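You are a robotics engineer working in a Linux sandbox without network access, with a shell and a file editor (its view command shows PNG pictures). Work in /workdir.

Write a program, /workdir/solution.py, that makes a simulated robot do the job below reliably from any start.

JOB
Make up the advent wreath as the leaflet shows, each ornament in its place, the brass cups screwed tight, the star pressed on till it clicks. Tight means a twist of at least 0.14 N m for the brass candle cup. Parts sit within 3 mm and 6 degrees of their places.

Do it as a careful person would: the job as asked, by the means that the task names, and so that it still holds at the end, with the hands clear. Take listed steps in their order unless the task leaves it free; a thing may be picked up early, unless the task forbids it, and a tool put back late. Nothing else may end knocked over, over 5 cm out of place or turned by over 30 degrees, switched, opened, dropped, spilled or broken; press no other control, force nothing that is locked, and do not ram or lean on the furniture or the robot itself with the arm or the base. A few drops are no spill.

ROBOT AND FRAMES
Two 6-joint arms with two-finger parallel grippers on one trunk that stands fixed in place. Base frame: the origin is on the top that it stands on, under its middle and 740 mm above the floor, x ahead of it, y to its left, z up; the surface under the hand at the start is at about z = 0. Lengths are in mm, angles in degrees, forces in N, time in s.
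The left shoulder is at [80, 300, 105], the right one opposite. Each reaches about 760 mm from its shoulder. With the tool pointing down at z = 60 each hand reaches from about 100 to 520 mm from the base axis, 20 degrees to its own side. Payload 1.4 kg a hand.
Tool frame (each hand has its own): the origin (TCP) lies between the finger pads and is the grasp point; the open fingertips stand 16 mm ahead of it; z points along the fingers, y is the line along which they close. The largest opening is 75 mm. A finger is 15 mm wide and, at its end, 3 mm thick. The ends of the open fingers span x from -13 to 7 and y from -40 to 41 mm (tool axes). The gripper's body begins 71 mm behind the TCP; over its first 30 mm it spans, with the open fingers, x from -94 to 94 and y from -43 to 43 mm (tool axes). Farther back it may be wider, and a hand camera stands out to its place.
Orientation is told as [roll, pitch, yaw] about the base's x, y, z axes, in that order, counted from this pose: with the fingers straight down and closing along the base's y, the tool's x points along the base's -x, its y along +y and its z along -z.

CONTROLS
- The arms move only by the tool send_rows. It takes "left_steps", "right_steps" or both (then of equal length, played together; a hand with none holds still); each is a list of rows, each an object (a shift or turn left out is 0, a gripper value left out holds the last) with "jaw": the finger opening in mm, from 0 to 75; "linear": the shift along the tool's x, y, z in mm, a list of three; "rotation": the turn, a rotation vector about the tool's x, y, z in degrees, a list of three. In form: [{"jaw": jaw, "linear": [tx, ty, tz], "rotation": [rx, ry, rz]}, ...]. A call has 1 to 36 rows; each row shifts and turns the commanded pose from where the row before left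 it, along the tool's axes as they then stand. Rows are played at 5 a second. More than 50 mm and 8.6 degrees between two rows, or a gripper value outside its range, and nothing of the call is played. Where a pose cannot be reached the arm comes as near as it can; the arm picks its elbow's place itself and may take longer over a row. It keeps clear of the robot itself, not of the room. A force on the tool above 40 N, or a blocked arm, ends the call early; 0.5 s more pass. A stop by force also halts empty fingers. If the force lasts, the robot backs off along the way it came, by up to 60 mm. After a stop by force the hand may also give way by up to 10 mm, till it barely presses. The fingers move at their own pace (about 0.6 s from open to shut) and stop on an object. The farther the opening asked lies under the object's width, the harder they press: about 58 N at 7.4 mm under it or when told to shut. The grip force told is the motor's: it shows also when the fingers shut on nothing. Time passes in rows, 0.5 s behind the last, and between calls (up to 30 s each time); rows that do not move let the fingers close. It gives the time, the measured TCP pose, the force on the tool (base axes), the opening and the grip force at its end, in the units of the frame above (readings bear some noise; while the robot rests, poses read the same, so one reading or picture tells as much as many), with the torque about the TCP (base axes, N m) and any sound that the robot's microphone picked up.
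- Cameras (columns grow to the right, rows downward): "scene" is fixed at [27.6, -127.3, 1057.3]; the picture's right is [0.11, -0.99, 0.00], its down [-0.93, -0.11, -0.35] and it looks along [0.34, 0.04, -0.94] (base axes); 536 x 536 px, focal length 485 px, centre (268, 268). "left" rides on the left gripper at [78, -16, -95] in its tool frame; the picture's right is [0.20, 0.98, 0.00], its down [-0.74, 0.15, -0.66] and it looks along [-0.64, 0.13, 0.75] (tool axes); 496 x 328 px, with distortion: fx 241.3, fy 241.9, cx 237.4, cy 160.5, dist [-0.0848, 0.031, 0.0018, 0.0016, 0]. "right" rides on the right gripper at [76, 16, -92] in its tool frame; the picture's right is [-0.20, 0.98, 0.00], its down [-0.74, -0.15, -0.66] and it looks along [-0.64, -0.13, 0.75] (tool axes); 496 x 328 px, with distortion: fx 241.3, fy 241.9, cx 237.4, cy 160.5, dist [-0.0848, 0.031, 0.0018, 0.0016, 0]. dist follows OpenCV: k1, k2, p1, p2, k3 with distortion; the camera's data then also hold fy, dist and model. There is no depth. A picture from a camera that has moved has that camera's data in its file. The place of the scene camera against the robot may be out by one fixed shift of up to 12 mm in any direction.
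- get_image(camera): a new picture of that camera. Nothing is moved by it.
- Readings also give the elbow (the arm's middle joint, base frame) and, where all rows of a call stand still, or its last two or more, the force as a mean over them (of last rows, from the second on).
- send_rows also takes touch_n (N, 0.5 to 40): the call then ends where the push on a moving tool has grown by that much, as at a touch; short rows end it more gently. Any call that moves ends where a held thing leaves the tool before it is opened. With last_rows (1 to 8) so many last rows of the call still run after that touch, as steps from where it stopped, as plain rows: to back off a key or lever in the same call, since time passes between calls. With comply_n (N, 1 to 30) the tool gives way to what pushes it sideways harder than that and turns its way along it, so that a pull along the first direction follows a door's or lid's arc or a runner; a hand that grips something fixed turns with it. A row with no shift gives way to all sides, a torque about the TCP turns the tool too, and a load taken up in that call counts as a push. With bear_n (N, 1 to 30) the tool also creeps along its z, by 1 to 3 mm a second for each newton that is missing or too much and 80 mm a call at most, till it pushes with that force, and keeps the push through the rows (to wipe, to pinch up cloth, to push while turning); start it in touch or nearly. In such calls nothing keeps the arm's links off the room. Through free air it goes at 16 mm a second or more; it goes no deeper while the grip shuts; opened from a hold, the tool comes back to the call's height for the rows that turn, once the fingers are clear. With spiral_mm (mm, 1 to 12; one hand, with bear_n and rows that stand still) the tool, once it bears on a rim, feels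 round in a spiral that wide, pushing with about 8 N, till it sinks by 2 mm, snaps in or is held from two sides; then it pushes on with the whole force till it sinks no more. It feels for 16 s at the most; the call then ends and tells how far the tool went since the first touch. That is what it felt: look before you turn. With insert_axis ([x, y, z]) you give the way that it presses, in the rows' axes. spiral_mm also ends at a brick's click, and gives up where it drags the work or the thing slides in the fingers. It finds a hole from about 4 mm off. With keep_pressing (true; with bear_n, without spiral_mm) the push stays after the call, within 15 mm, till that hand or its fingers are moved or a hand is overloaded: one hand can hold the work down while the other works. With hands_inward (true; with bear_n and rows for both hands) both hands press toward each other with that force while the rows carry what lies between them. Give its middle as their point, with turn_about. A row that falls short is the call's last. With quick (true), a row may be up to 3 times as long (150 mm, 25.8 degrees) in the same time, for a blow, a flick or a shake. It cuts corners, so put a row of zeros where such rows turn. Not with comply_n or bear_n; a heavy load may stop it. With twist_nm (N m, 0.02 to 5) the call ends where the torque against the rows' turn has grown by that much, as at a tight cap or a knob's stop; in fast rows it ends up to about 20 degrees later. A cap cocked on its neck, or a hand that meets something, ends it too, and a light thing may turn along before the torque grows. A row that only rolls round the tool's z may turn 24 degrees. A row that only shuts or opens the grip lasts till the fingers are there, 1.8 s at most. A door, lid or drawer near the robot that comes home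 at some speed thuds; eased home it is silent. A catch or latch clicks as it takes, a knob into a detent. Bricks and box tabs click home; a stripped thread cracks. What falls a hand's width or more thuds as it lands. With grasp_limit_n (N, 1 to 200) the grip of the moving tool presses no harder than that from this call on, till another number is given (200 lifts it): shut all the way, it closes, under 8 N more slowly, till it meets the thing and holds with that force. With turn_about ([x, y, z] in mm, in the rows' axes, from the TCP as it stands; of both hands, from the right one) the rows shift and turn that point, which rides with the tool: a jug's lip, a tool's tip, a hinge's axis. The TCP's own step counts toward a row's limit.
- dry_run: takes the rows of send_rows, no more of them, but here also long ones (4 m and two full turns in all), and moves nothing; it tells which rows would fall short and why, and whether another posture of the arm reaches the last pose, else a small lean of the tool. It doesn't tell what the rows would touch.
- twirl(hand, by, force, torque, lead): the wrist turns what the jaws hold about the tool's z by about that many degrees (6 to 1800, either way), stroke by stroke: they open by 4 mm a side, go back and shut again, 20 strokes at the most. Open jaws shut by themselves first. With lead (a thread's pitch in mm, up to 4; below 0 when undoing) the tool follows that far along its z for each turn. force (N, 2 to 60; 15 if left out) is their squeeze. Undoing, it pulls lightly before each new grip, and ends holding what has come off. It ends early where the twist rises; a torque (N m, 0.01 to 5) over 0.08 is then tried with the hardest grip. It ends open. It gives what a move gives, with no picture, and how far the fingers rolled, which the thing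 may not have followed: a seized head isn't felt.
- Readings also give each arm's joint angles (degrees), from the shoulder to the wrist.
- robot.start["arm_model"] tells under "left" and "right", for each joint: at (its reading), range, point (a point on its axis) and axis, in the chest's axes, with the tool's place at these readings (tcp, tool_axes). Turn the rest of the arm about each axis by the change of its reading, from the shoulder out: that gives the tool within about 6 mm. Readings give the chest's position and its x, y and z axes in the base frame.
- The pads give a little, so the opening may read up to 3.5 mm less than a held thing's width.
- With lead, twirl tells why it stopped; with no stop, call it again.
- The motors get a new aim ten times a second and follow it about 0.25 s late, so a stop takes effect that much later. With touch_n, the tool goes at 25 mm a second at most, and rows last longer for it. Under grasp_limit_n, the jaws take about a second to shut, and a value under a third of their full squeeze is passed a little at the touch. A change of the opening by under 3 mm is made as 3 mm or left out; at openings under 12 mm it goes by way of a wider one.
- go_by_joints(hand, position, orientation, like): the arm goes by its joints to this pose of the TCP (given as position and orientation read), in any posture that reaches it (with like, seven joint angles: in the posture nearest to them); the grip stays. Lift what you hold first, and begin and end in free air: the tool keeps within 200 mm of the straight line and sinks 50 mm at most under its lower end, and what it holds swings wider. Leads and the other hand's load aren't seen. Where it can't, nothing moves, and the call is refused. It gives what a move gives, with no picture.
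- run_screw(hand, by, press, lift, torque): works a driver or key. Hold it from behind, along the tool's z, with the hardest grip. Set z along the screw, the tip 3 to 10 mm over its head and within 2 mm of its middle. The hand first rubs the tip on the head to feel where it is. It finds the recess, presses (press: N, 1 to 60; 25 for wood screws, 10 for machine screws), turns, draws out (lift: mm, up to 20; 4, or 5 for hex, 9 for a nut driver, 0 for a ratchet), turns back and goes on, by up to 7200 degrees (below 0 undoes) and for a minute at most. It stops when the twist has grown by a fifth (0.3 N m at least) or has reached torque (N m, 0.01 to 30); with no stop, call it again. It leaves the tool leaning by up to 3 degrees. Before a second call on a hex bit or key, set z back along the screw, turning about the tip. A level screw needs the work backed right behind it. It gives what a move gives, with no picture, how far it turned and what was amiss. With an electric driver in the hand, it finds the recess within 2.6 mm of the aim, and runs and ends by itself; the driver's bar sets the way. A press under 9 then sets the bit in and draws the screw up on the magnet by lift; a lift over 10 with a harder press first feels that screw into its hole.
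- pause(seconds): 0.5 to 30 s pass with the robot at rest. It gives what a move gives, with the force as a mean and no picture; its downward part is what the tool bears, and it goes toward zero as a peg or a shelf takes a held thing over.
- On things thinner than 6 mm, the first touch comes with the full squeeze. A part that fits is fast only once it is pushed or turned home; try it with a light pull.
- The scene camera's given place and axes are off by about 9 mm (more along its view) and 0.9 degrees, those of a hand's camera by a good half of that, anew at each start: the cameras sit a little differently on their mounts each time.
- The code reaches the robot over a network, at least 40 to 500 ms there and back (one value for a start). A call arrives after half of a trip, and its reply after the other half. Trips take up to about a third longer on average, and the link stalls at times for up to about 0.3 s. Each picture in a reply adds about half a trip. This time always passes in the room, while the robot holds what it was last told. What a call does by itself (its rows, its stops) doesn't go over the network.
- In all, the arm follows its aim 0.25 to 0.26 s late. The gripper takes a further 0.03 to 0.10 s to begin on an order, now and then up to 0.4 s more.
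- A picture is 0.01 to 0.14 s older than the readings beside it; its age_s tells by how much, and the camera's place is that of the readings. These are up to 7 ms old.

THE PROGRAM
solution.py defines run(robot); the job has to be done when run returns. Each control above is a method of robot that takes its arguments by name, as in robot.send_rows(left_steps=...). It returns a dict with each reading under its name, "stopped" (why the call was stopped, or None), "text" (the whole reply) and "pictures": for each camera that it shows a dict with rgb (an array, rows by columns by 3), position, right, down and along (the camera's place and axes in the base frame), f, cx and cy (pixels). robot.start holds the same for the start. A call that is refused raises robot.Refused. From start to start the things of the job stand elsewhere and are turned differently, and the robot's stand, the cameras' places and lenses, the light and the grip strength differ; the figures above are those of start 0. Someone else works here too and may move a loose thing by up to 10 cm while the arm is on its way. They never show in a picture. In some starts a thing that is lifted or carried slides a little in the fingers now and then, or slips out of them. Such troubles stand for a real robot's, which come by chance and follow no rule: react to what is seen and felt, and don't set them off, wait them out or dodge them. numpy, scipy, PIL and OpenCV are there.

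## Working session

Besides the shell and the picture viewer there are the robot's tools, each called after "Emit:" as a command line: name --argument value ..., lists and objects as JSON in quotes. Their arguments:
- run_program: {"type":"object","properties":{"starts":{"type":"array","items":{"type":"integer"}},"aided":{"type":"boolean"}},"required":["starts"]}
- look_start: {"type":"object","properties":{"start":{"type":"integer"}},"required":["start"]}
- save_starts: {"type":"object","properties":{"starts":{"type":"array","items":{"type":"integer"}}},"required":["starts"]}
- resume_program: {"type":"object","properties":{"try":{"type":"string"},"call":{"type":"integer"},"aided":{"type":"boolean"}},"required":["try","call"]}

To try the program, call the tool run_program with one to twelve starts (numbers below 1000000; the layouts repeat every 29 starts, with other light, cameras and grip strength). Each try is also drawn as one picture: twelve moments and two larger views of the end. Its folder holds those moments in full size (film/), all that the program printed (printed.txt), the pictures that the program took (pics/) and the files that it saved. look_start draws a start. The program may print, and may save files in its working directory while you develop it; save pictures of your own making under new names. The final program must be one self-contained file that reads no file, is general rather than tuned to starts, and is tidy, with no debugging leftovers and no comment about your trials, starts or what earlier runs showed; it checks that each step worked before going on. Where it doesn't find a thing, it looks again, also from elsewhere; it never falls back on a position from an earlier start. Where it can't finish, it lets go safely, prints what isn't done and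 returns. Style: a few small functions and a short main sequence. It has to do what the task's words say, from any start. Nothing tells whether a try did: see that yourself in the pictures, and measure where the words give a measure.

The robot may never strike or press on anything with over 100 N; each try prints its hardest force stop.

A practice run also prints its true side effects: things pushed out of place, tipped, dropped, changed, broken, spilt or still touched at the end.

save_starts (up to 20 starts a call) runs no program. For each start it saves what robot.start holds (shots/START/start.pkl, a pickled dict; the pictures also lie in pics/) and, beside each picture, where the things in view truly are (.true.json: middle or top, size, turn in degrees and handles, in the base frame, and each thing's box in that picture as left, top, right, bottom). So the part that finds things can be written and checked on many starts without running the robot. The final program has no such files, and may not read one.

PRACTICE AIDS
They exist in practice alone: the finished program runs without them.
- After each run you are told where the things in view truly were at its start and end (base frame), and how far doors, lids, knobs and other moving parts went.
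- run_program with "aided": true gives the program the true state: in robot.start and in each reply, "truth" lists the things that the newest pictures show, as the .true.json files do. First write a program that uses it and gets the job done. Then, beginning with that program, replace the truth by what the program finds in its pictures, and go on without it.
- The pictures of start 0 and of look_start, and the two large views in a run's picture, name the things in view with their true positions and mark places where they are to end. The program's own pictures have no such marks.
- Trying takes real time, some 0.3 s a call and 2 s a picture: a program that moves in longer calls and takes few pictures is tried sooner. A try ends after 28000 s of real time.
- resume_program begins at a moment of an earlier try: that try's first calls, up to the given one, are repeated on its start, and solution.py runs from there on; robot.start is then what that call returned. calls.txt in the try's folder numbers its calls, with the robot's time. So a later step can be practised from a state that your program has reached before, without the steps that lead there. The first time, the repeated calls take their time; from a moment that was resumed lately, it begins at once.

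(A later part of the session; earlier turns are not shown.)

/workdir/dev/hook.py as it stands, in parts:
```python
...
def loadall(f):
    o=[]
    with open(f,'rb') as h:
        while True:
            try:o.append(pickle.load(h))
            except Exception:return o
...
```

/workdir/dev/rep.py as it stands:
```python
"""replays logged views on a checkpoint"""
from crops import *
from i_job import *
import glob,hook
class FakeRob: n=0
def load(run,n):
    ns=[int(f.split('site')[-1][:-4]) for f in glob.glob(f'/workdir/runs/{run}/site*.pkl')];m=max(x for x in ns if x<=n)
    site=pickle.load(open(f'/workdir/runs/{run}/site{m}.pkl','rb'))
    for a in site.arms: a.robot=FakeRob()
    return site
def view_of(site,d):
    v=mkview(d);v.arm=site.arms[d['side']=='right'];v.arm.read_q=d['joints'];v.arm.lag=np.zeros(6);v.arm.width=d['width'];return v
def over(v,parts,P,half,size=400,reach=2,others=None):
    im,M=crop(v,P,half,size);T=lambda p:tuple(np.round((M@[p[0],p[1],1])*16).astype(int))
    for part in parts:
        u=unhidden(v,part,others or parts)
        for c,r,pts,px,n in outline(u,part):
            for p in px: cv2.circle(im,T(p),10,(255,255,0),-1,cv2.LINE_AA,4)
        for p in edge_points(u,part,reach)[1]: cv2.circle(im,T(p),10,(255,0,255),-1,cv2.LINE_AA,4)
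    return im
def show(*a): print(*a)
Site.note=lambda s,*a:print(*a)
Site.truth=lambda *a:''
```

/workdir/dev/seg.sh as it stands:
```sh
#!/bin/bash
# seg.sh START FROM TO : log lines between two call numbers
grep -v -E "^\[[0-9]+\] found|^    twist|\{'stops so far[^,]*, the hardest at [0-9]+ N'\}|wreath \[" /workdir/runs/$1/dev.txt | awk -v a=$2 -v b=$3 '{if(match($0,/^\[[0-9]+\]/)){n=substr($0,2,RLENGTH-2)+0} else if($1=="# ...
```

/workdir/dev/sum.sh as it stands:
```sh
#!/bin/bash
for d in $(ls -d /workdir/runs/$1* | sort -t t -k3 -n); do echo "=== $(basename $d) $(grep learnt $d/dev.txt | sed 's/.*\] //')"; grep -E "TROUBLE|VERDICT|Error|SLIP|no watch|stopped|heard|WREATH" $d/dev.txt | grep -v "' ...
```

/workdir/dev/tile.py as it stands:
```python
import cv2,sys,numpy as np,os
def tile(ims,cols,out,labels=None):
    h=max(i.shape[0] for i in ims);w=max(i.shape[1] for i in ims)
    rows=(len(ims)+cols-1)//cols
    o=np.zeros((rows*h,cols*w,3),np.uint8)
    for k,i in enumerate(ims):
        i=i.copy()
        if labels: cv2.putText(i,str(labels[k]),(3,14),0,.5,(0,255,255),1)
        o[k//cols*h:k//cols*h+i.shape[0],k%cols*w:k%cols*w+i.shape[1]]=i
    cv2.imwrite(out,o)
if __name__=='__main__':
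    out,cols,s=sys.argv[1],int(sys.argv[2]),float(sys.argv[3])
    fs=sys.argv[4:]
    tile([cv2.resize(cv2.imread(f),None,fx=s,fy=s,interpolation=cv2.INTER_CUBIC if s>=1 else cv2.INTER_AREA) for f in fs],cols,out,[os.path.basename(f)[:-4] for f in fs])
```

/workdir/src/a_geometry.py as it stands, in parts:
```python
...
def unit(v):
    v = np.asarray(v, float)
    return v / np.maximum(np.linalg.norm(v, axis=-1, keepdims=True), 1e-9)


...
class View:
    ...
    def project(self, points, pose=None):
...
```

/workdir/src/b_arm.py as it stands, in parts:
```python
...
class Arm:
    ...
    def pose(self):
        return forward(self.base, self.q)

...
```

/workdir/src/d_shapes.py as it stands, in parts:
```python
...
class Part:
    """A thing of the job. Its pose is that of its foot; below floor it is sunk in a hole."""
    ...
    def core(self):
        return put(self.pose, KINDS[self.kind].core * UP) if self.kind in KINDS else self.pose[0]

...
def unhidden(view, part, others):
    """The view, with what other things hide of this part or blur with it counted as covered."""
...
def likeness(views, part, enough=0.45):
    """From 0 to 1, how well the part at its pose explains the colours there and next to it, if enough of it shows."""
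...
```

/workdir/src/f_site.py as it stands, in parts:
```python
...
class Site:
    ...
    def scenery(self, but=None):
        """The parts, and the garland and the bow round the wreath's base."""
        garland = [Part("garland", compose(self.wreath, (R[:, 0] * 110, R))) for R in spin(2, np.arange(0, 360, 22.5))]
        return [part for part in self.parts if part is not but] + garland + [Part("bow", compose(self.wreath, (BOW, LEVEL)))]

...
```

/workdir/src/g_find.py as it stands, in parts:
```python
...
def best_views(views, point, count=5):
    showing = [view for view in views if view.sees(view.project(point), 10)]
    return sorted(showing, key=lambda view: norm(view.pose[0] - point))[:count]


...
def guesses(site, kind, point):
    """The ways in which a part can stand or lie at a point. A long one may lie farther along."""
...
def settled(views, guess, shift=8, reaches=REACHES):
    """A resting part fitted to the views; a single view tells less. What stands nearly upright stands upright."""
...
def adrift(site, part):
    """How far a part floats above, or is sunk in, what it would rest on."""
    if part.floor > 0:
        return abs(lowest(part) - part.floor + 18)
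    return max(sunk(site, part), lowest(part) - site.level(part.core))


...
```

```bash
cd /workdir; W=170 dev/sum.sh 037; cat dev/sg.sh
```

```text
=== 037_start104 0.52 20
VERDICT OK clock 1699.7 cpu 117
=== 037_start116 0.53 20
VERDICT ['gold6 off 12 z 19.0 tilt 74 yaw 63.0'] clock 1960.0 cpu 116
=== 037_start117 0.56 20
VERDICT OK clock 1755.8 cpu 108
=== 037_start118 0.54 20
[178]   no watch no clear way for the right arm
[754]   no watch no clear way for the right arm
VERDICT OK clock 1722.7 cpu 120
=== 037_start119 0.59 20
   # 173 left w 8.2 {'stopped': 'stopped in row 4 (left hand): the held thing left the tool; the commanded pose is now the measure
[173]  [('cup', 5)] the left arm did not arrive: stopped in row 4 (left hand): the held thing left the tool; the commanded pose is now the measured one
[703]  [('cone', 0)] the cone is not where it was
VERDICT OK clock 2345.3 cpu 165
=== 037_start120 0.66 20
[258]  [('cup', 1)] the cup is not in the fingers as it should be
   # 259 left w 0.0 {'stopped': 'stopped in row 1 (left hand): the held thing left the tool; the commanded pose is now the measure
VERDICT OK clock 1869.7 cpu 144
=== 037_start121 0.54 20
[176]   no watch no clear way for the right arm
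[746]   no watch no clear way for the right arm
VERDICT OK clock 1736.7 cpu 122
=== 037_start122 0.5 20
[467]  [('star', 8)] the star is not in the fingers as it should be
VERDICT OK clock 1688.5 cpu 118
=== 037_start123 0.58 20
VERDICT OK clock 1720.2 cpu 113
=== 037_start124 0.56 20
[227]   no watch no clear way for the right arm
VERDICT OK clock 1808.9 cpu 125
=== 037_start125 0.73 20
VERDICT OK clock 1775.7 cpu 117
=== 037_start126 0.61 20
VERDICT OK clock 1849.7 cpu 126
#!/bin/bash
W=300 /workdir/dev/seg.sh $1 $2 $3 | sed -E 's/held \[[^]]*\] fix \[[^]]*\]( \[[^]]*\.[^]]*\])?//; s/([0-9]\.[0-9])[0-9]+/\1/g; s/ yaw.*//; s/stopped in row//' | grep -v -E "stands (fir|star)|askew|checkpoint" | cut -c1-${C:-125}
```

```bash
cd /workdir; grep -n "gold" runs/037_start116/dev.txt | cut -c1-220 | head -30; grep -n checkpoint runs/037_start116/dev.txt | tail -7; tail -22 runs/037_start116/dev.txt | cut -c1-200
```

```text
3:[60] found gold [200.96 394.27  17.28] cup 0.99 [199.7  394.     2.05] 0
4:[60] found gold [373.31 132.52  16.68] cup 0.95 [374.6  132.27  -0.19] 0
5:[60] found gold [294.14 326.6   20.16] cup 0.98 [295.32 326.58   9.31] 0
6:[60] found gold [228.47 288.27  16.59] cup 0.91 [228.28 288.88   0.09] 0
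11:[75] found gold [ 399.09 -371.65   15.78] star 0.95 [ 404.53 -358.07   19.52] 93
12:[75] found gold [ 503.55 -459.01   30.24] gold 1.0 [ 552.27 -482.95   -1.36] 62
181:[635] take gold right [ 552.06 -482.1    -0.92] 61 grip 0 spare 12 lean -24
188:[649] insert gold 6 right [ 16.  15. 100.  63. -23.  96.] watched True
196:[673]   stands gold 6 [-0.79 -0.25 -8.09] tilt 0.7 fix 1.8 like 0.99 | err [  1. -12.  -9.] tilt 74 foot 19.0 yaw 153.0
262:[851]   stands gold 6 [-0.09 -0.27 -8.97] tilt 0.4 fix 0.3 like 0.96 | err [  0. -13. -10.] tilt 74 foot 19.0 yaw 153.0
273:VERDICT ['gold6 off 12 z 19.0 tilt 74 yaw 63.0'] clock 1960.0 cpu 116
165:checkpoint 593 clock 1511.7 cpu 74
180:checkpoint 634 clock 1579.8 cpu 80
197:checkpoint 674 clock 1645.5 cpu 84
217:checkpoint 726 clock 1726.8 cpu 92
232:checkpoint 768 clock 1797.9 cpu 98
246:checkpoint 804 clock 1864.0 cpu 105
259:checkpoint 837 clock 1918.5 cpu 110
[816]   obs [-0.41  0.39 43.87] tilt 0.2 held [ 0.41 -0.21 -0.8 ] fix [0.39 0.09 0.25] [-0.94 -0.03  0.32] [147, 117] like 0.89 | err [-0.  0.  1.] tilt 1 foot 88.0 yaw -125.0
[820]   obs [ 0.46  2.45 21.48] tilt 0.3 held [-0.12  0.15  0.09] fix [-0.87 -1.21  1.15] [-0.31  0.04  0.62] [164, 101] like 0.93 | err [-1.  0.  0.] tilt 1 foot 66.0 yaw -125.0
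[824]   obs [-0.49 -0.7  23.48] tilt 0.2 held [ 0.17  0.25 -0.31] fix [ 0.56 -0.07  0.67] [ 0.07 -0.09  0.7 ] [170, 99] like 0.91 | err [-1.  0.  0.] tilt 1 foot 68.0 yaw -125.0
[824]   dip
[827]   obs [-0.05 -0.4  14.19] tilt 0.6 held [-0.21  0.12 -0.09] fix [ 0.1  -0.48  0.94] [ 0.14 -0.34  1.19] [163, 99] like 0.92 | err [-1.  0.  1.] tilt 1 foot 58.0 yaw -125.0
[831]   obs [ 0.07 -0.29  0.6 ] tilt 0.8 held [-0.    0.07 -0.29] fix [-0.32 -0.21  0.49] [ 0.62 -0.28  1.13] [161, 97] like 0.93 | err [-2. -1.  1.] tilt 1 foot 45.0 yaw -125.0
[836]   stands candle 3 [-0.01  0.18  0.06] tilt 0.4 fix 1.6 like 0.89 | err [-0.  0.  0.] tilt 0 foot 45.0 yaw -125.0
checkpoint 837 clock 1918.5 cpu 110
[851]   wreath [-0.31 -0.14  0.  ] -0.1
[851]   wreath [-0.04 -0.01  0.  ] -0.0
[851]   stands gold 6 [-0.09 -0.27 -8.97] tilt 0.4 fix 0.3 like 0.96 | err [  0. -13. -10.] tilt 74 foot 19.0 yaw 153.0
[851]   stands star 8 [-0.79  0.24 -1.78] tilt 0.4 fix 0.4 like 0.95 | err [-1.  0. -0.] tilt 0 foot 122.0 yaw 90.0
[851]   askew 2.3387633755383774
[851]   stands fir 8 [-0.71  0.2  -1.94] tilt 0.4 fix 0.2 like 0.87 | err [-1.  0. -2.] tilt 0 foot 17.0 yaw -150.0
[851]   stands candle 7 [ 0.29 -0.56 -0.74] tilt 0.3 fix 0.2 like 0.83 | err [-1. -1. -1.] tilt 0 foot 45.0 yaw 142.0
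[851]   stands candle 1 [-0.2   0.33 -0.25] tilt 0.5 fix 0.2 like 0.83 | err [-1. -1. -0.] tilt 0 foot 45.0 yaw -54.0
[851]   stands candle 3 [-0.38  0.32 -0.72] tilt 0.4 fix 0.4 like 0.83 | err [-1.  0. -1.] tilt 0 foot 45.0 yaw -125.0
[851]   stands candle 5 [-0.74  0.05 -0.69] tilt 0.2 fix 0.5 like 0.83 | err [-1.  0. -1.] tilt 0 foot 45.0 yaw -83.0
[851]   stands rose 4 [ 0.05 -0.09 -0.42] tilt 0.1 fix 0.5 like 0.87 | err [-3. -1. -1.] tilt 0 foot 17.0 yaw 36.0
[851]   stands blue 2 [ 0.14 -0.48 -0.43] tilt 1.0 fix 0.2 like 0.81 | err [-1. -0. -0.] tilt 0 foot 17.0 yaw -95.0
[851]   stands cone 0 [ 0.06 -0.28 -1.1 ] tilt 0.3 fix 0.1 like 0.73 | err [-1. -0. -1.] tilt 0 foot 17.0 yaw -128.0
VERDICT ['gold6 off 12 z 19.0 tilt 74 yaw 63.0'] clock 1960.0 cpu 116
```

View /workdir/runs/037_start116/film.png

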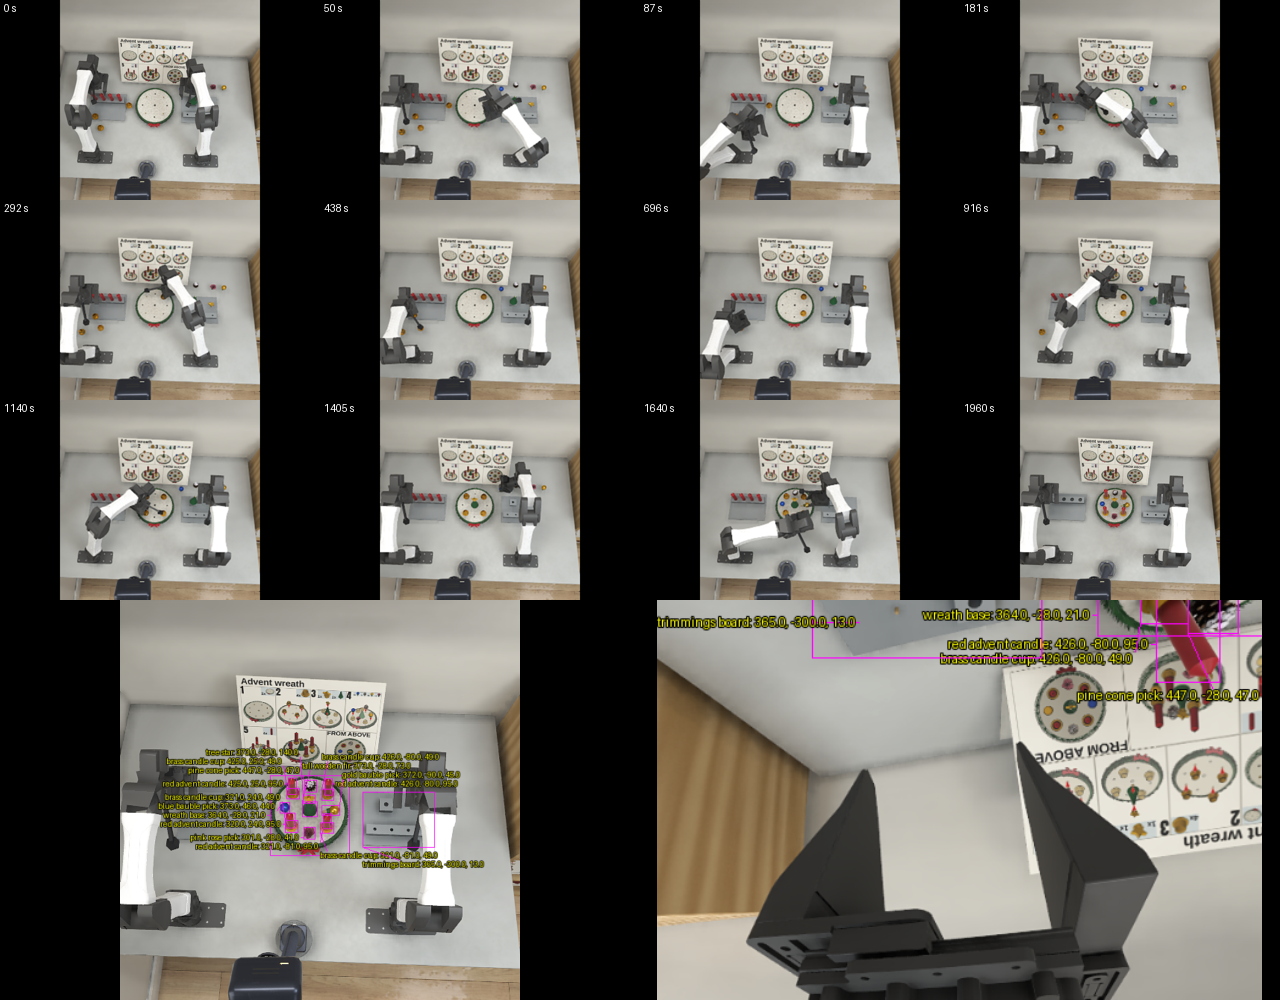

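```bash
cd /workdir; sed -n 180,197p runs/037_start116/dev.txt | cut -c1-220; cat dev/cr2.py; cat dev/crops.py; ls runs/037_start116 runs/037_start116/pics | head -30
```

```text
checkpoint 634 clock 1579.8 cpu 80
[635] take gold right [ 552.06 -482.1    -0.92] 61 grip 0 spare 12 lean -24
[637]   seen [-6.94  6.04 14.49] 59 0.88 0.96 | err [ 20. -16.  -1.] tilt 0 foot 0.0 yaw 175.0
[639]   seen [-5.85  4.06  3.92] 59 0.99 1.0 | err [ 14. -12.   3.] tilt 0 foot 0.0 yaw 175.0
[641]   seen [-2.47  2.72  1.77] 59 1.0 1.0 | err [ 12. -10.   5.] tilt 0 foot 0.0 yaw 175.0
[643]   at [-0.18 -0.47  1.81] [2.7, 0.3, 1.6]
[646]   held [ 2.3  -0.53 -0.17] 1.1 True 0.99 28.9 | err [ 11. -10.   6.] tilt 1 foot 33.0 yaw 175.0
[647]   arrived right [-4.22  0.07 -3.33]
[649] insert gold 6 right [ 16.  15. 100.  63. -23.  96.] watched True
[651]   obs [-0.01 -0.1  38.72] tilt 1.1 held [ 0.01 -0.04 -1.12] fix [-0.98 -1.04 -0.18] [1.   0.91 0.13] [224, 179] like 0.93 | err [  0. -12.  -9.] tilt 59 foot 60.0 yaw 136.0
[654]   obs [-0.26  0.74 20.62] tilt 0.8 held [ 0.9   0.21 -0.27] fix [-0.35 -1.    0.31] [1.39 0.98 0.18] [246, 186] like 0.94 | err [ -0. -12.  -8.] tilt 59 foot 42.0 yaw 135.0
[658]   obs [ 0.86  1.53 22.14] tilt 0.5 held [ 0.56  0.16 -0.22] fix [ 0.13 -2.43  0.07] [1.33 0.91 0.49] [243, 183] like 0.93 | err [ -0. -12.  -7.] tilt 58 foot 43.0 yaw 135.0
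[661]   obs [ 0.63 -0.85 21.53] tilt 0.9 held [-0.48  0.16 -0.52] fix [-0.04 -1.84  0.05] [1.45 0.95 0.48] [246, 185] like 0.94 | err [  1. -11.  -7.] tilt 58 foot 42.0 yaw 134.0
[661]   dip
[664]   obs [ 0.74  0.04 13.19] tilt 0.2 held [ 1.06  0.08 -0.14] fix [-0.19 -1.8   0.16] [ 0.97  0.93 -0.05] [257, 187] like 0.98 | err [  1. -11.  -6.] tilt 58 foot 33.0 yaw 134.0
[668]   obs [-0.    1.12 -0.34] tilt 1.8 held [1.18 0.09 0.35] fix [-0.76 -2.3  -0.11] [1.19 1.04 0.23] [280, 192] like 0.99 | err [  0. -11.  -7.] tilt 58 foot 20.0 yaw 134.0
[673]   stands gold 6 [-0.79 -0.25 -8.09] tilt 0.7 fix 1.8 like 0.99 | err [  1. -12.  -9.] tilt 74 foot 19.0 yaw 153.0
checkpoint 674 clock 1645.5 cpu 84
"""cr2.py RUN word from to [half] : crops of a thing in the views between two calls"""
from rep import *
ims=[];lab=[];half=float(sys.argv[5]) if len(sys.argv)>5 else 70
for d in loadall(f'/workdir/runs/{sys.argv[1]}/views.pkl'):
    if int(sys.argv[3])<=d['n']<=int(sys.argv[4]):
        ts=[t for t in d['truth'] if sys.argv[2] in t['name']]
        if ts:
            t=min(ts,key=lambda t:norm(np.array(t['centre'])[:2]-d['tool'][0][:2]));v=mkview(d)
            if v.shows(v.project(np.array(t['centre'],float))): ims.append(crop(v,t['centre'],half,260)[0]);lab.append(f"{d['n']} t{t.get('tilt')}");last=t
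print(last);tile(ims[:12],6,'/workdir/view/a.png',lab)
import sys;sys.path.insert(0,'/workdir/dev')
from hook import *
from b_arm import *
from tile import tile
def mkview(d):
    v=View(dict(rgb=d['rgb'],f=d['focal'][0],fy=d['focal'][1],cx=d['middle'][0]+.5,cy=d['middle'][1]+.5,dist=d['dist']),d['pose']);v.d=d;v.width=d['width'];v.covered=hand_mask(v,d['mount'],d['width']);return v
def crop(v,P,half,size=360):
    uv=v.project(np.array(P,float));r=half*241/norm(np.array(P)-v.pose[0]);s=size/(2*r)
    M=np.array([[-s,0,size/2+s*uv[0]],[0,-s,size/2+s*uv[1]]])
    return cv2.warpAffine(v.rgb[:,:,::-1],M,(size,size),flags=cv2.INTER_CUBIC),M
if __name__=='__main__':
    ims=[];lab=[]
    for d in loadall(sys.argv[1]):
        ts=[t for t in d['truth'] if d['tag'] in t['name']]
        if not ts: continue
        t=min(ts,key=lambda t:norm(np.array(t['centre'])[:2]-d['tool'][0][:2]))
        if sum(l.startswith(d['tag']) for l in lab)>=3:continue
        ims.append(crop(mkview(d),t['centre'],max(t['size'])*.72,330)[0]);lab.append(d['tag']+str(d['n']))
    tile(ims,6,'/workdir/view/a.png',lab)
def overlay(v,shape,pose,half,mid,size=330):
    from d_shapes import outline,edge_points
    im,M=crop(v,pose[0]+pose[1][:,2]*mid,half,size);T=lambda p:tuple(np.round((M@[p[0],p[1],1])*16).astype(int))
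    for i,P,px,n in outline(v,shape,pose):
        for p in px: cv2.circle(im,T(p),10,(255,255,0),-1,cv2.LINE_AA,4)
    for p in edge_points(v,shape,pose,3)[1]: cv2.circle(im,T(p),10,(255,0,255),-1,cv2.LINE_AA,4)
    return im
runs/037_start116:
calls.pkl
calls.txt
dev.txt
film
film.png
pics
printed.txt
site158.pkl
site242.pkl
site347.pkl
site437.pkl
site470.pkl
site524.pkl
site556.pkl
site593.pkl
site634.pkl
site674.pkl
site726.pkl
site75.pkl
site768.pkl
site804.pkl
site837.pkl
solution.py
views.pkl

runs/037_start116/pics:
000_left.json
000_left.png
000_right.json
```

```bash
cd /workdir/dev; cat sv2.py; python cr2.py 037_start116 "gold bauble" 60 75 60; cp ../view/a.png ../view/b.png; python cr2.py 037_start116 "gold bauble" 635 675 50
```

```text
"""sv2.py RUN checkpoint from to [plan kind seat]: replays a survey's views"""
from rep import *
import time
run,c,a,b=sys.argv[1],*map(int,sys.argv[2:5]);site=load(run,c);site.parts=[p for p in site.parts if p.seat is not None]
V=[d for d in loadall(f'/workdir/runs/{run}/views.pkl') if a<=d['n']<=b];T={}
for d in V:
    for t in d['truth']: T[t['name'],tuple(np.round(np.array(t['centre'])/8))]=t
Site.note=lambda s,*a:None
cells=table_cells(site,35);t0=time.process_time()
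for inner in (120,-60):
  for arm in site.arms:
    if site.missing(): take_stock(site,arm,[view_of(site,d) for d in V if d['side']==arm.side],cells[((cells-site.middle)[:,1]*arm.sign>inner)&(cells[:,0]>110*(inner>0))])
for p in site.parts:
    if p.seat is None:
        m=p.pose[0]+p.pose[1][:,2]*hook.MID[p.kind];t=min([t for t in T.values() if t['name']==hook.NAMES[p.kind]],key=lambda t:norm(t['centre']+site.w0[2]-m))
        e=m-t['centre']-site.w0[2]
        if norm(e)>5 or len(sys.argv)>5 and p.kind==sys.argv[5]: print(p.kind,round(p.score,2),e.round(),round(p.tilt),t.get('tilt'))
print('missing',site.missing(),'cpu %.0f'%(time.process_time()-t0))
if len(sys.argv)>5:
    site.unseen=False;k=sys.argv[5];goal=seated(site,k,int(sys.argv[6]))
    for arm in site.arms: arm.load=None
    try:
        way,place=plan_way(site,[p for p in site.parts if p.kind==k and p.seat is None],goal);print(way.arm.side,GRIPS[k].index(way.grip),round(way.spare),place.pose[0],round(place.tilt))
    except Trouble as e: print(e)
{'name': 'gold bauble pick', 'centre': [503.0, -450.0, 28.0], 'size': [30.0, 30.0, 56.0], 'yaw': 175.0, 'tilt': 0, 'foot_top_z': [0.0, 56.0]}
{'name': 'gold bauble pick', 'centre': [372.0, -90.0, 45.0], 'size': [30.0, 30.0, 56.0], 'yaw': 153.0, 'tilt': 74, 'foot_top_z': [19.0, 71.0]}
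```

View /workdir/view/b.png

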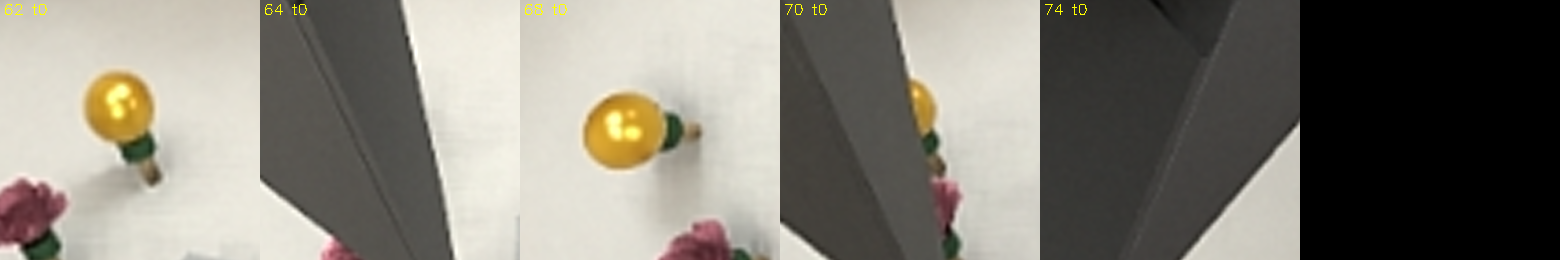

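View /workdir/view/a.png

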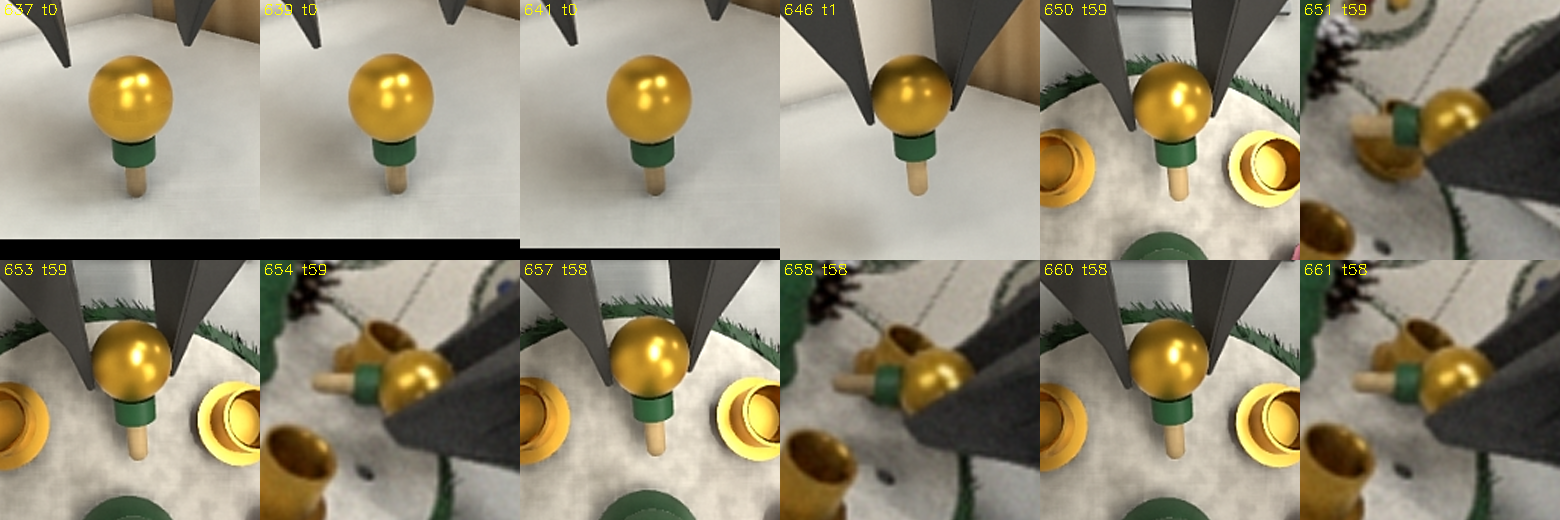

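```bash
cd /workdir/dev; cat > id1.py <<'E'
from rep import *
import g_find
run='037_start116';site=load(run,75);site.parts=[p for p in site.parts if p.kind in('cup','candle','star')]
V=[view_of(site,d) for d in loadall(f'/workdir/runs/{run}/views.pkl') if 61<=d['n']<=75 and d['side']=='right']
point=np.array([503.55,-459.01,30.24]);kinds=['cup','star','gold']
vs=best_views(V,point);print([(v.d['n'],v.pose[0].round(),v.project(point).round()) for v in vs]);print([(v.d['n'],v.project(point).round(),v.project(np.array([503,-450,41.])).round()) for v in V])
views=[unhidden(view, Part('cup', (point - 15 * UP, LEVEL)), site.scenery()) for view in vs]
G=guesses(site,'gold',point)
for g in sorted(G,key=lambda g:-likeness(views,g))[:3]+G[:1]:
    p=settled(views,g);print(round(g.tilt),round(likeness(views,g),2),'->',p.core.round(),round(p.tilt),round(likeness(views,p),3),[round(likeness([v],p),2) for v in views],round(adrift(site,p),1))
E
python id1.py
```

```text
[(68, array([ 262., -240.,  366.]), array([362.,  95.]))]
[(62, array([279., 241.]), array([283., 243.])), (64, array([315., 185.]), array([320., 183.])), (66, array([397.,   7.]), array([398.,  -2.])), (68, array([362.,  95.]), array([364.,  91.])), (70, array([308., 183.]), array([309., 184.])), (72, array([112., -41.]), array([113., -28.])), (74, array([134., 217.]), array([136., 225.]))]
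0 0.54 -> [ 504. -450.   41.] 0 0.896 [np.float64(0.9)] 0.3
73 0.52 -> [ 521. -465.   17.] 72 0.888 [np.float64(0.89)] 1.1
73 0.45 -> [ 517. -463.   17.] 58 0.891 [np.float64(0.89)] 1.0
0 0.54 -> [ 504. -450.   41.] 0 0.896 [np.float64(0.9)] 0.3
```

```bash
cd /workdir/dev; python - <<'E'
from rep import *
run='037_start116';site=load(run,75)
V=[view_of(site,d) for d in loadall(f'/workdir/runs/{run}/views.pkl') if 61<=d['n']<=75 and d['side']=='right']
ims=[]
for v in V[:6]:
    im=v.rgb[:,:,::-1].copy();c,_=cv2.findContours(v.covered,cv2.RETR_LIST,cv2.CHAIN_APPROX_NONE);cv2.drawContours(im,c,-1,(255,0,255),1);ims.append(im)
tile(ims,3,'/workdir/view/a.png',[str(v.d['n']) for v in V[:6]])
E
```

```text
(no output)
```

View /workdir/view/a.png

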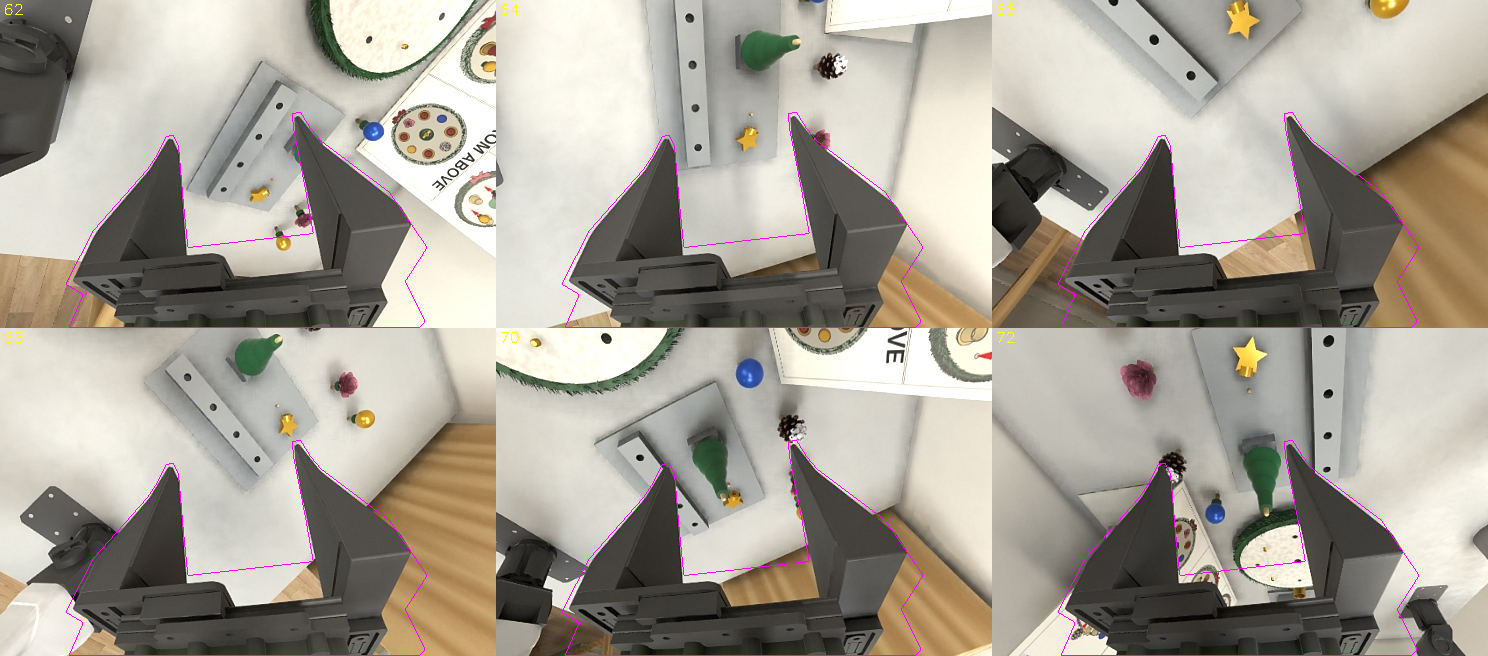

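```bash
cd /workdir/dev; python - <<'E'
from rep import *
import re
for run in sorted(glob.glob('/workdir/runs/03[47]_*')):
    name=run.split('/')[-1]
    ns=sorted(int(f.split('site')[-1][:-4]) for f in glob.glob(run+'/site*.pkl'));site=load(name,ns[0])
    V=[view_of(site,d) for d in loadall(run+'/views.pkl') if 44<d['n']<=ns[0]];out=[]
    for p in site.parts:
        side='left' if p.kind in('cup','candle') else 'right'
        S=unit([v.pose[0]-p.core for v in best_views([v for v in V if v.d['side']==side],p.core)] or [UP]);par=np.degrees(np.arccos(np.clip((S@S.T).min(),-1,1)))
        if par<28 or len(S)<3: out.append((p.kind,len(S),round(par)))
    print(name,out)
Z=[]
for f in glob.glob('/workdir/runs/03[347]_*/dev.txt'):
    for l in open(f):
        m=re.search(r'seen \[\s*(\S+)\s+(\S+)\s+(\S+)\s*\] (\d+) (\S+) (\S+)',l)
        if m: Z.append((float(m[3]),f.split('/')[-2],l.strip()[:130]))
z=np.array([a[0] for a in Z]);print(len(z),np.percentile(z,[0,1,5,50,95,99,100]))
for a in Z:
    if abs(a[0])>4: print(a[1:])
E
```

```text
Traceback (most recent call last):
  File "<stdin>", line 6, in <module>
  File "/workdir/dev/hook.py", line 38, in loadall
    with open(f,'rb') as h:
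         ~~~~^^^^^^^^
FileNotFoundError: [Errno 2] No such file or directory: '/workdir/runs/034_start10/views.pkl'
```

```bash
cd /workdir/dev; ls ../runs/*/views.pkl | wc -l; du -sh ../runs; df -h /workdir | tail -1; python - <<'E'
from rep import *
import re
for run in sorted(glob.glob('/workdir/runs/037_*')):
    name=run.split('/')[-1]
    ns=sorted(int(f.split('site')[-1][:-4]) for f in glob.glob(run+'/site*.pkl'));site=load(name,ns[0])
    V=[view_of(site,d) for d in loadall(run+'/views.pkl') if 44<d['n']<=ns[0]];out=[]
    for p in site.parts:
        side='left' if p.kind in('cup','candle') else 'right'
        S=unit([v.pose[0]-p.core for v in best_views([v for v in V if v.d['side']==side],p.core)] or [UP]);par=np.degrees(np.arccos(np.clip((S@S.T).min(),-1,1)))
        if par<28 or len(S)<3: out.append((p.kind,len(S),round(par)))
    print(name,out)
Z=[]
for f in glob.glob('/workdir/runs/03[347]_*/dev.txt'):
    for l in open(f):
        m=re.search(r'seen \[\s*(\S+)\s+(\S+)\s+(\S+)\s*\] (\d+) (\S+) (\S+)',l)
        if m: Z.append((float(m[3]),f.split('/')[-2],l.strip()[:130]))
z=np.array([a[0] for a in Z]);print(len(z),np.percentile(z,[0,1,5,50,95,99,100]))
for a in Z:
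    if abs(a[0])>4: print(a[1:])
E
```

```text
46
4.4G	../runs
/dev/vda        252G  5.9G   76G   8% /
037_start104 []
037_start116 [('gold', 1, 0)]
037_start117 [('cup', 2, 28), ('candle', 2, 27)]
037_start118 [('cup', 2, 38)]
037_start119 []
037_start120 []
037_start121 []
037_start122 [('gold', 3, 26)]
037_start123 [('candle', 1, 0), ('candle', 2, 52)]
037_start124 [('cup', 2, 33)]
037_start125 []
037_start126 [('blue', 1, 0)]
582 [-35.97  -3.99  -1.11  -0.07   1.5    3.35  20.68]
('037_start116', '[637]   seen [-6.94  6.04 14.49] 59 0.88 0.96 | err [ 20. -16.  -1.] tilt 0 foot 0.0 yaw 175.0')
('037_start119', '[689]   seen [-0.57  0.8  20.68] 0 0.4 0.59 | err [-2.  1. 18.] tilt 0 foot 8.0 yaw -91.0')
('037_start119', '[691]   seen [ -2.19  -2.39 -20.68] 75 0.41 0.83 | err [-3.  5.  2.] tilt 0 foot 8.0 yaw -91.0')
('037_start119', '[693]   seen [ 1.64  2.29 20.64] 0 0.33 0.6 | err [-2.  1. 18.] tilt 0 foot 8.0 yaw -91.0')
('037_start119', '[696]   seen [ -1.25  -2.11 -20.72] 73 0.53 0.87 | err [1. 3. 2.] tilt 0 foot 8.0 yaw -91.0')
('037_start119', '[698]   seen [ 2.04 -3.96 20.54] 0 0.3 0.72 | err [-1. -5. 18.] tilt 0 foot 8.0 yaw -91.0')
('037_start119', '[700]   seen [ -1.82   4.19 -20.52] 55 0.33 0.85 | err [0. 3. 0.] tilt 0 foot 8.0 yaw -91.0')
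('037_start123', '[786]   seen [  1.54  -2.34 -17.16] 0 0.74 0.92 | err [ 2. -2. -0.] tilt 0 foot 8.0 yaw -90.0')
('034_start24', '[694]   seen [  4.87 -23.53  -4.7 ] 101 0.36 0.91 | err [-5.  2.  0.] tilt 103 foot -20.0 yaw -1.0')
('034_start24', '[919]   seen [  7.08  -5.54 -35.97] 111 0.12 0.7 | err [10. 28. -1.] tilt 103 foot -20.0 yaw -1.0')
```

```bash
cd /workdir; grep -E "found (cone|pink)" runs/037_start119/dev.txt | cut -c1-150; C=170 dev/sg.sh 037_start119 686 790 | head -50; cd dev; python cr2.py 037_start119 "pine cone" 686 704 60
```

```text
[75] found cone [ 308.08 -423.1    32.15] cone 0.74 [ 307.44 -421.55    7.02] 0
[75] found pink [ 307.71 -372.19   44.14] rose 0.88 [ 307.22 -371.37    8.39] 0
[227] found cone [ 309.45 -422.54   35.92] cone 0.72 [ 306.98 -421.02    7.61] 0
[227] found pink [ 307.22 -371.59   45.56] rose 0.88 [ 307.45 -371.78    8.75] 0
[755] found cone [ 310.85 -423.35   36.68] cone 0.7 [ 308.   -421.57    7.54] 0
[755] found pink [ 306.86 -369.82   44.84] rose 0.88 [ 307.56 -372.3     8.92] 0
[686] seen [ 0.0 0.4 -2.7] 75 0.6 0.8 | err [-0. 7. 2.] tilt 0 foot 8.0
[686] tight now
[687] take cone right [ 311.2 -384.1 33.1] 75 grip 0 spare 11 lean 48
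[689] seen [-0.5 0.8 20.6] 0 0.4 0.5 | err [-2. 1. 18.] tilt 0 foot 8.0
[691] seen [ -2.1 -2.3 -20.6] 75 0.4 0.8 | err [-3. 5. 2.] tilt 0 foot 8.0
[693] seen [ 1.6 2.2 20.6] 0 0.3 0.6 | err [-2. 1. 18.] tilt 0 foot 8.0
[694] take cone right [ 305.8 -419.8 25.9] 0 grip 0 spare 19 lean 30
[696] seen [ -1.2 -2.1 -20.7] 73 0.5 0.8 | err [1. 3. 2.] tilt 0 foot 8.0
[698] seen [ 2.0 -3.9 20.5] 0 0.3 0.7 | err [-1. -5. 18.] tilt 0 foot 8.0
[700] seen [ -1.8 4.1 -20.5] 55 0.3 0.8 | err [0. 3. 0.] tilt 0 foot 8.0
[701] take cone right [ 323.0 -396.6 21.3] 55 grip 0 spare 11 lean 30
[703] seen [ 0.9 -0.3 0.3] 55 0.4 0.5 | err [1. 3. 1.] tilt 0 foot 8.0
[703] TROUBLE [('cone', 0)] the cone is not where it was
[725] stands blue 2 [ 0.0 -0.3 -0.1] tilt 0.7 fix 0.1 like 0.8 | err [-1. -0. 0.] tilt 0 foot 17.0
[755] take cone right [ 307.8 -421.7 7.9] 0 grip 0 spare 15 lean 12
[757] seen [-0.8 -0.0 -0.0] 0 0.7 0.7 | err [-1. -1. -0.] tilt 0 foot 8.0
[759] at [-0.6 -0.7 0.1] [0.2, -0.3, 2.4]
[762] held [-3.2 1.2 -0.1] 3.0 True 0.7 34.0 | err [-3. 1. -1.] tilt 4 foot 47.0
[764] insert cone 0 right [ 35. 38. 58. 77. -7. -48.] watched True
[766] obs [-0.4 -2.4 45.9] tilt 1.9  [202, 235] like 0.7 | err [-1. -0. 0.] tilt 3 foot 61.0
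[770] obs [-0.3 -1.5 17.7] tilt 1.3  [215, 234] like 0.8 | err [-1. -1. -2.] tilt 3 foot 35.0
[774] obs [-1. 0.4 20.7] tilt 0.5  [214, 233] like 0.8 | err [-1. -1. -1.] tilt 2 foot 37.0
[778] obs [-0.2 -1.4 21.4] tilt 0.5  [218, 235] like 0.8 | err [-1. -1. -0.] tilt 2 foot 38.0
[781] obs [ 0.4 0.4 21.7] tilt 1.0  [213, 238] like 0.8 | err [-1. -1. 0.] tilt 1 foot 38.0
[781] dip
[784] obs [-0.4 0.4 11.9] tilt 1.2  [224, 236] like 0.8 | err [-1. -1. -1.] tilt 1 foot 29.0
[788] obs [-0.5 0.4 -1.3] tilt 1.4  [231, 232] like 0.8 | err [-1. -1. -2.] tilt 1 foot 16.0
{'name': 'pine cone pick', 'centre': [320.0, -421.0, 39.0], 'size': [35.0, 35.0, 62.0], 'yaw': -91.0, 'tilt': 0, 'foot_top_z': [8.0, 70.0]}
```

View /workdir/view/a.png

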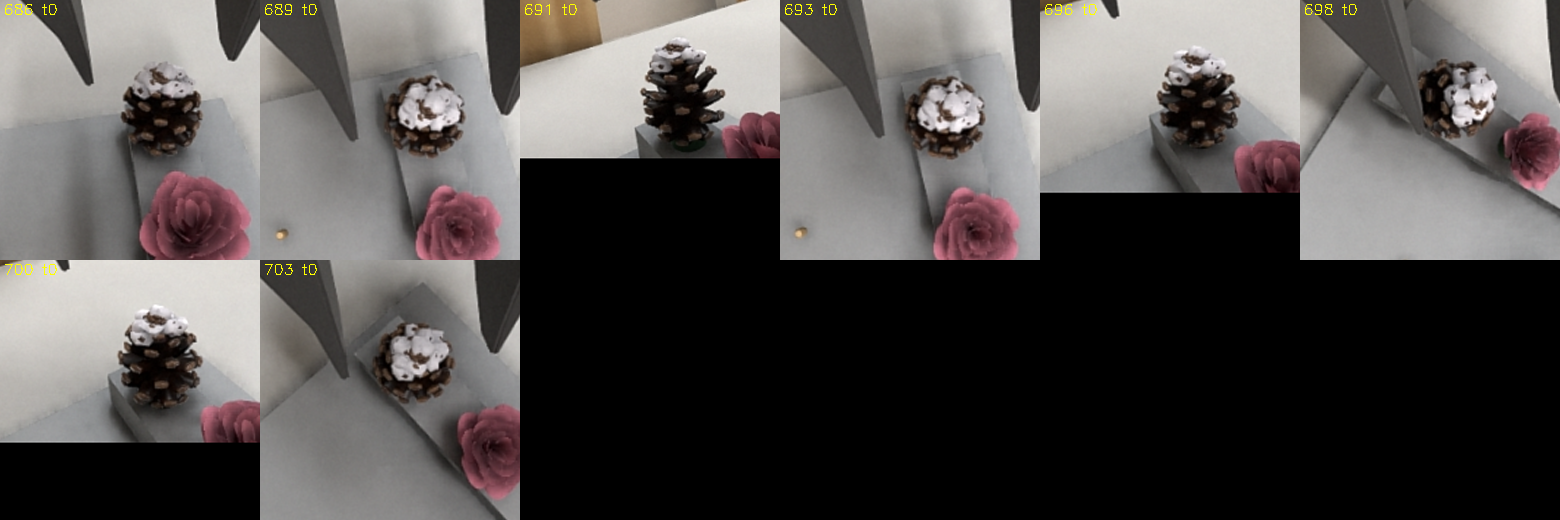

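```bash
cd /workdir; grep -n "def look_closely" -A52 src/*.py | cut -d- -f3- | cut -c1-200; grep -n "^def identify" -B8 -A18 src/g_find.py | cut -c1-170; grep -n "^def take_stock" -A36 src/g_find.py | cut -c1-170; grep -n "^def stands_right" -A16 src/*.py | cut -c1-200; grep -n "def shows_well" -A4 src/*.py
```

```text
src/i_job.py:33:def look_closely(site, arm, part):
    """Corrects a part's pose from close by. Tells whether it lies much as was thought."""
    view, expected, others = arm.look(), part.pose, site.scenery(but=part)
    clear = [unhidden(view, part, others)]
    fitted = settled(clear, part, 3.2)
    fresh = identify(site, [view], [part.kind], part.core, others) if likeness(clear, fitted) < 0.9 else fitted
    seen = fresh if fresh is not fitted and fresh.score > likeness(clear, fitted) + 0.12 else fitted
    site.note("  seen", seen.core - part.core, round(seen.tilt), round(likeness(clear, fitted), 2), round(fresh.score, 2), site.truth(seen))  #DEV
    if likeness(clear, seen) < 0.5:
        raise Trouble(f"the {part.kind} is not where it was")
    part.pose, part.floor = seen.pose, seen.floor
    return seen is fitted and steps_between(expected, part.pose, 8, 12) == 1


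def hover(site, way):
    """Brings the open hand above a part, anew if it lies otherwise than thought. Tells whether the hold still suits."""
    _, spare, part, arm, grip, hold = way
    for _ in range(3):
        site.travel(arm, arm.joints(shifted(compose(part.pose, hold), grip.rise * UP)), grip.opening)
        as_thought = look_closely(site, arm, part)
        tool = shifted(compose(part.pose, (hold[0][None], hold[1][None])), 2 * UP)
        if ease(site, arm, part, grip, tool, grip.opening) < min(spare, 4) - 3:
            site.note("  tight now")  #DEV
            return False
        if as_thought:
            return True
    return False


def take(site, way):
    """Grips a part and lifts it. Tells whether it lay as planned for."""
    _, _, part, arm, grip, hold = way
    site.note("take", part.kind, arm.side, part.pose[0], round(part.tilt), "grip", (GRIPS[part.kind] + SNUG_GRIPS[part.kind]).index(grip), "spare %.0f" % way.spare, "lean %.0f" % np.degrees(np.arctan2
    if not hover(site, way):
        return False
    lies = part.tilt > 60
    tool = shifted(compose(part.pose, hold), -2.5 * UP * lies)
    arm.move(shifted(tool, 8 * UP))
    arm.run(arm.run_up(tool), free=not lies)
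    if not lies:
        arm.settle(tool, 1., 2)
    site.note("  at", arm.pose[0] - tool[0], arm.reply[arm.side + "_ft_force"])  #DEV
    close_on(arm, grip)
    arm.load, arm.grip, arm.held, arm.sure = part, grip, inverse(hold), inverse(hold)
    rise(arm, grip.rise)
    if not check_load(site, arm):
        raise Trouble(f"the {part.kind} is not in the fingers as it should be")
    return True


def easiest_turn(site, arm, place):
    """The ease with which the held part can be left at a place, and its pose there at the best turn about its axis."""
    turns = turns_at(place, arm.grip)
109-
110-def adrift(site, part):
111-    """How far a part floats above, or is sunk in, what it would rest on."""
112-    if part.floor > 0:
113-        return abs(lowest(part) - part.floor + 18)
114-    return max(sunk(site, part), lowest(part) - site.level(part.core))
115-
116-
117:def identify(site, views, kinds, point, known):
118-    """The part, of one of these kinds, that best explains what the views show at a point beside the known things."""
119-    def rank(parts):
120-        for part in parts:
121-            part.score = likeness(views, part) - max(adrift(site, part) - 3, 0) / 40
122-        return sorted(parts, key=lambda part: -part.score)
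123-
124-    views = [unhidden(view, Part(kinds[0], (point - KINDS[kinds[0]].core * UP, LEVEL)), known)
125-             for view in best_views(views, point)]
126-    tried = [guess for kind in kinds for guess in rank(guesses(site, kind, point))[:3]]
127-    tried += [guess for kind in kinds for guess in guesses(site, kind, point) if guess.tilt < 1 and kind != "star"]
128-    part = rank([settled(views, guess) for guess in tried])[0]
129-    if part.tilt > 9 and part.score > 0.3:
130-        part = rank([part] + [settled(views, guess, 3, (4, 3, 2, 1.5)) for guess in lookalikes(part)])[0]
131-    return part
132-
133-
134-def densest(points, weights):
135-    tree = KDTree(points)
167:def take_stock(site, arm, views, cells):
168-    """Adds what one arm's views show of the board and the parts on its side. Of surplus parts, the likeliest stay."""
169-    if len(site.boards) < 2:
170-        site.boards.append(find_board(site, views, arm.sign))
171-    known = len(site.parts)
172-    find_parts(site, views, cells)
173-    true_up(site.boards[arm.sign < 0], views, site.parts)
174-    for part in site.parts[known:]:
175-        part.pose = settled([unhidden(view, part, site.scenery()) for view in best_views(views, part.core)], part).pose
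176-        part.pose = shifted(part.pose, np.clip(sunk(site, part), 0, 4) * UP)
177-    site.parts.sort(key=lambda part: (part.seat is None, -part.score))
178-    site.parts = [part for i, part in enumerate(site.parts)
179-                  if sum(other.kind == part.kind for other in site.parts[:i]) < KINDS[part.kind].count]
180-
181-
182-def survey(site):
183-    """Finds all parts that are not on the wreath. While some are missing, it looks again from elsewhere and farther out."""
184-    site.parts = [part for part in site.parts if part.seat is not None]
185-    site.unseen = True
186-    views = {arm: [] for arm in site.arms}
187-    for inner, nearest, farther in ((120, 110, 0), (-60, 0, 70), (-60, 0, 140)):
188-        cells = table_cells(site, 35, farther)
189-        for arm in site.arms:
190-            own = cells[((cells - site.middle)[:, 1] * arm.sign > inner) & (cells[:, 0] > nearest)]
191-            if site.missing():
192-                views[arm] += survey_views(site, arm, own, 7)
193-                take_stock(site, arm, views[arm], own)
194-    site.unseen = False
src/i_job.py:218:def stands_right(site, views, part):
src/i_job.py-219-    """Whether a part that has been measured in these views stands in its seat."""
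src/i_job.py-220-    away = part.pose[0] - seated(site, part.kind, part.seat).pose[0]
src/i_job.py-221-    site.note("  stands", part.kind, part.seat, away, "tilt %.1f" % part.tilt, "fix %.1f" % max(norm(put(v.fix, part.core) - part.core) for v in views), "like %.2f" % (shows_well(site
src/i_job.py-222-    return norm(away[:2]) < 4 and away[2] < 2.8 and part.tilt < 7 and shows_well(site, views, part)
src/i_job.py-223-
src/i_job.py-224-
src/i_job.py-225-def confirm(site, views, part, shift=(2, 2, 4)):
src/i_job.py-226-    prior = in_its_seat(site, part, shift)
src/i_job.py-227-    measure(site, views, [part], lambda _, poses: prior(poses[0]))
src/i_job.py-228-    if not stands_right(site, views, part):
src/i_job.py-229-        raise Trouble(f"the {part.kind} does not stand in its seat")
src/i_job.py-230-
src/i_job.py-231-
src/i_job.py-232-def put_in(site, kind, seat):
src/i_job.py-233-    """Fetches a part, by way of a resting place if need be, and puts it in its seat."""
src/i_job.py-234-    goal = seated(site, kind, seat)
src/h_grasp.py:56:def shows_well(site, views, part):
src/h_grasp.py-57-    shows_well.last = likeness([unhidden(view, part, site.scenery()) for view in views], part, 0.2)  #DEV
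src/h_grasp.py-58-    return likeness([unhidden(view, part, site.scenery()) for view in views], part, 0.2) > 0.5
src/h_grasp.py-59-
src/h_grasp.py-60-
```

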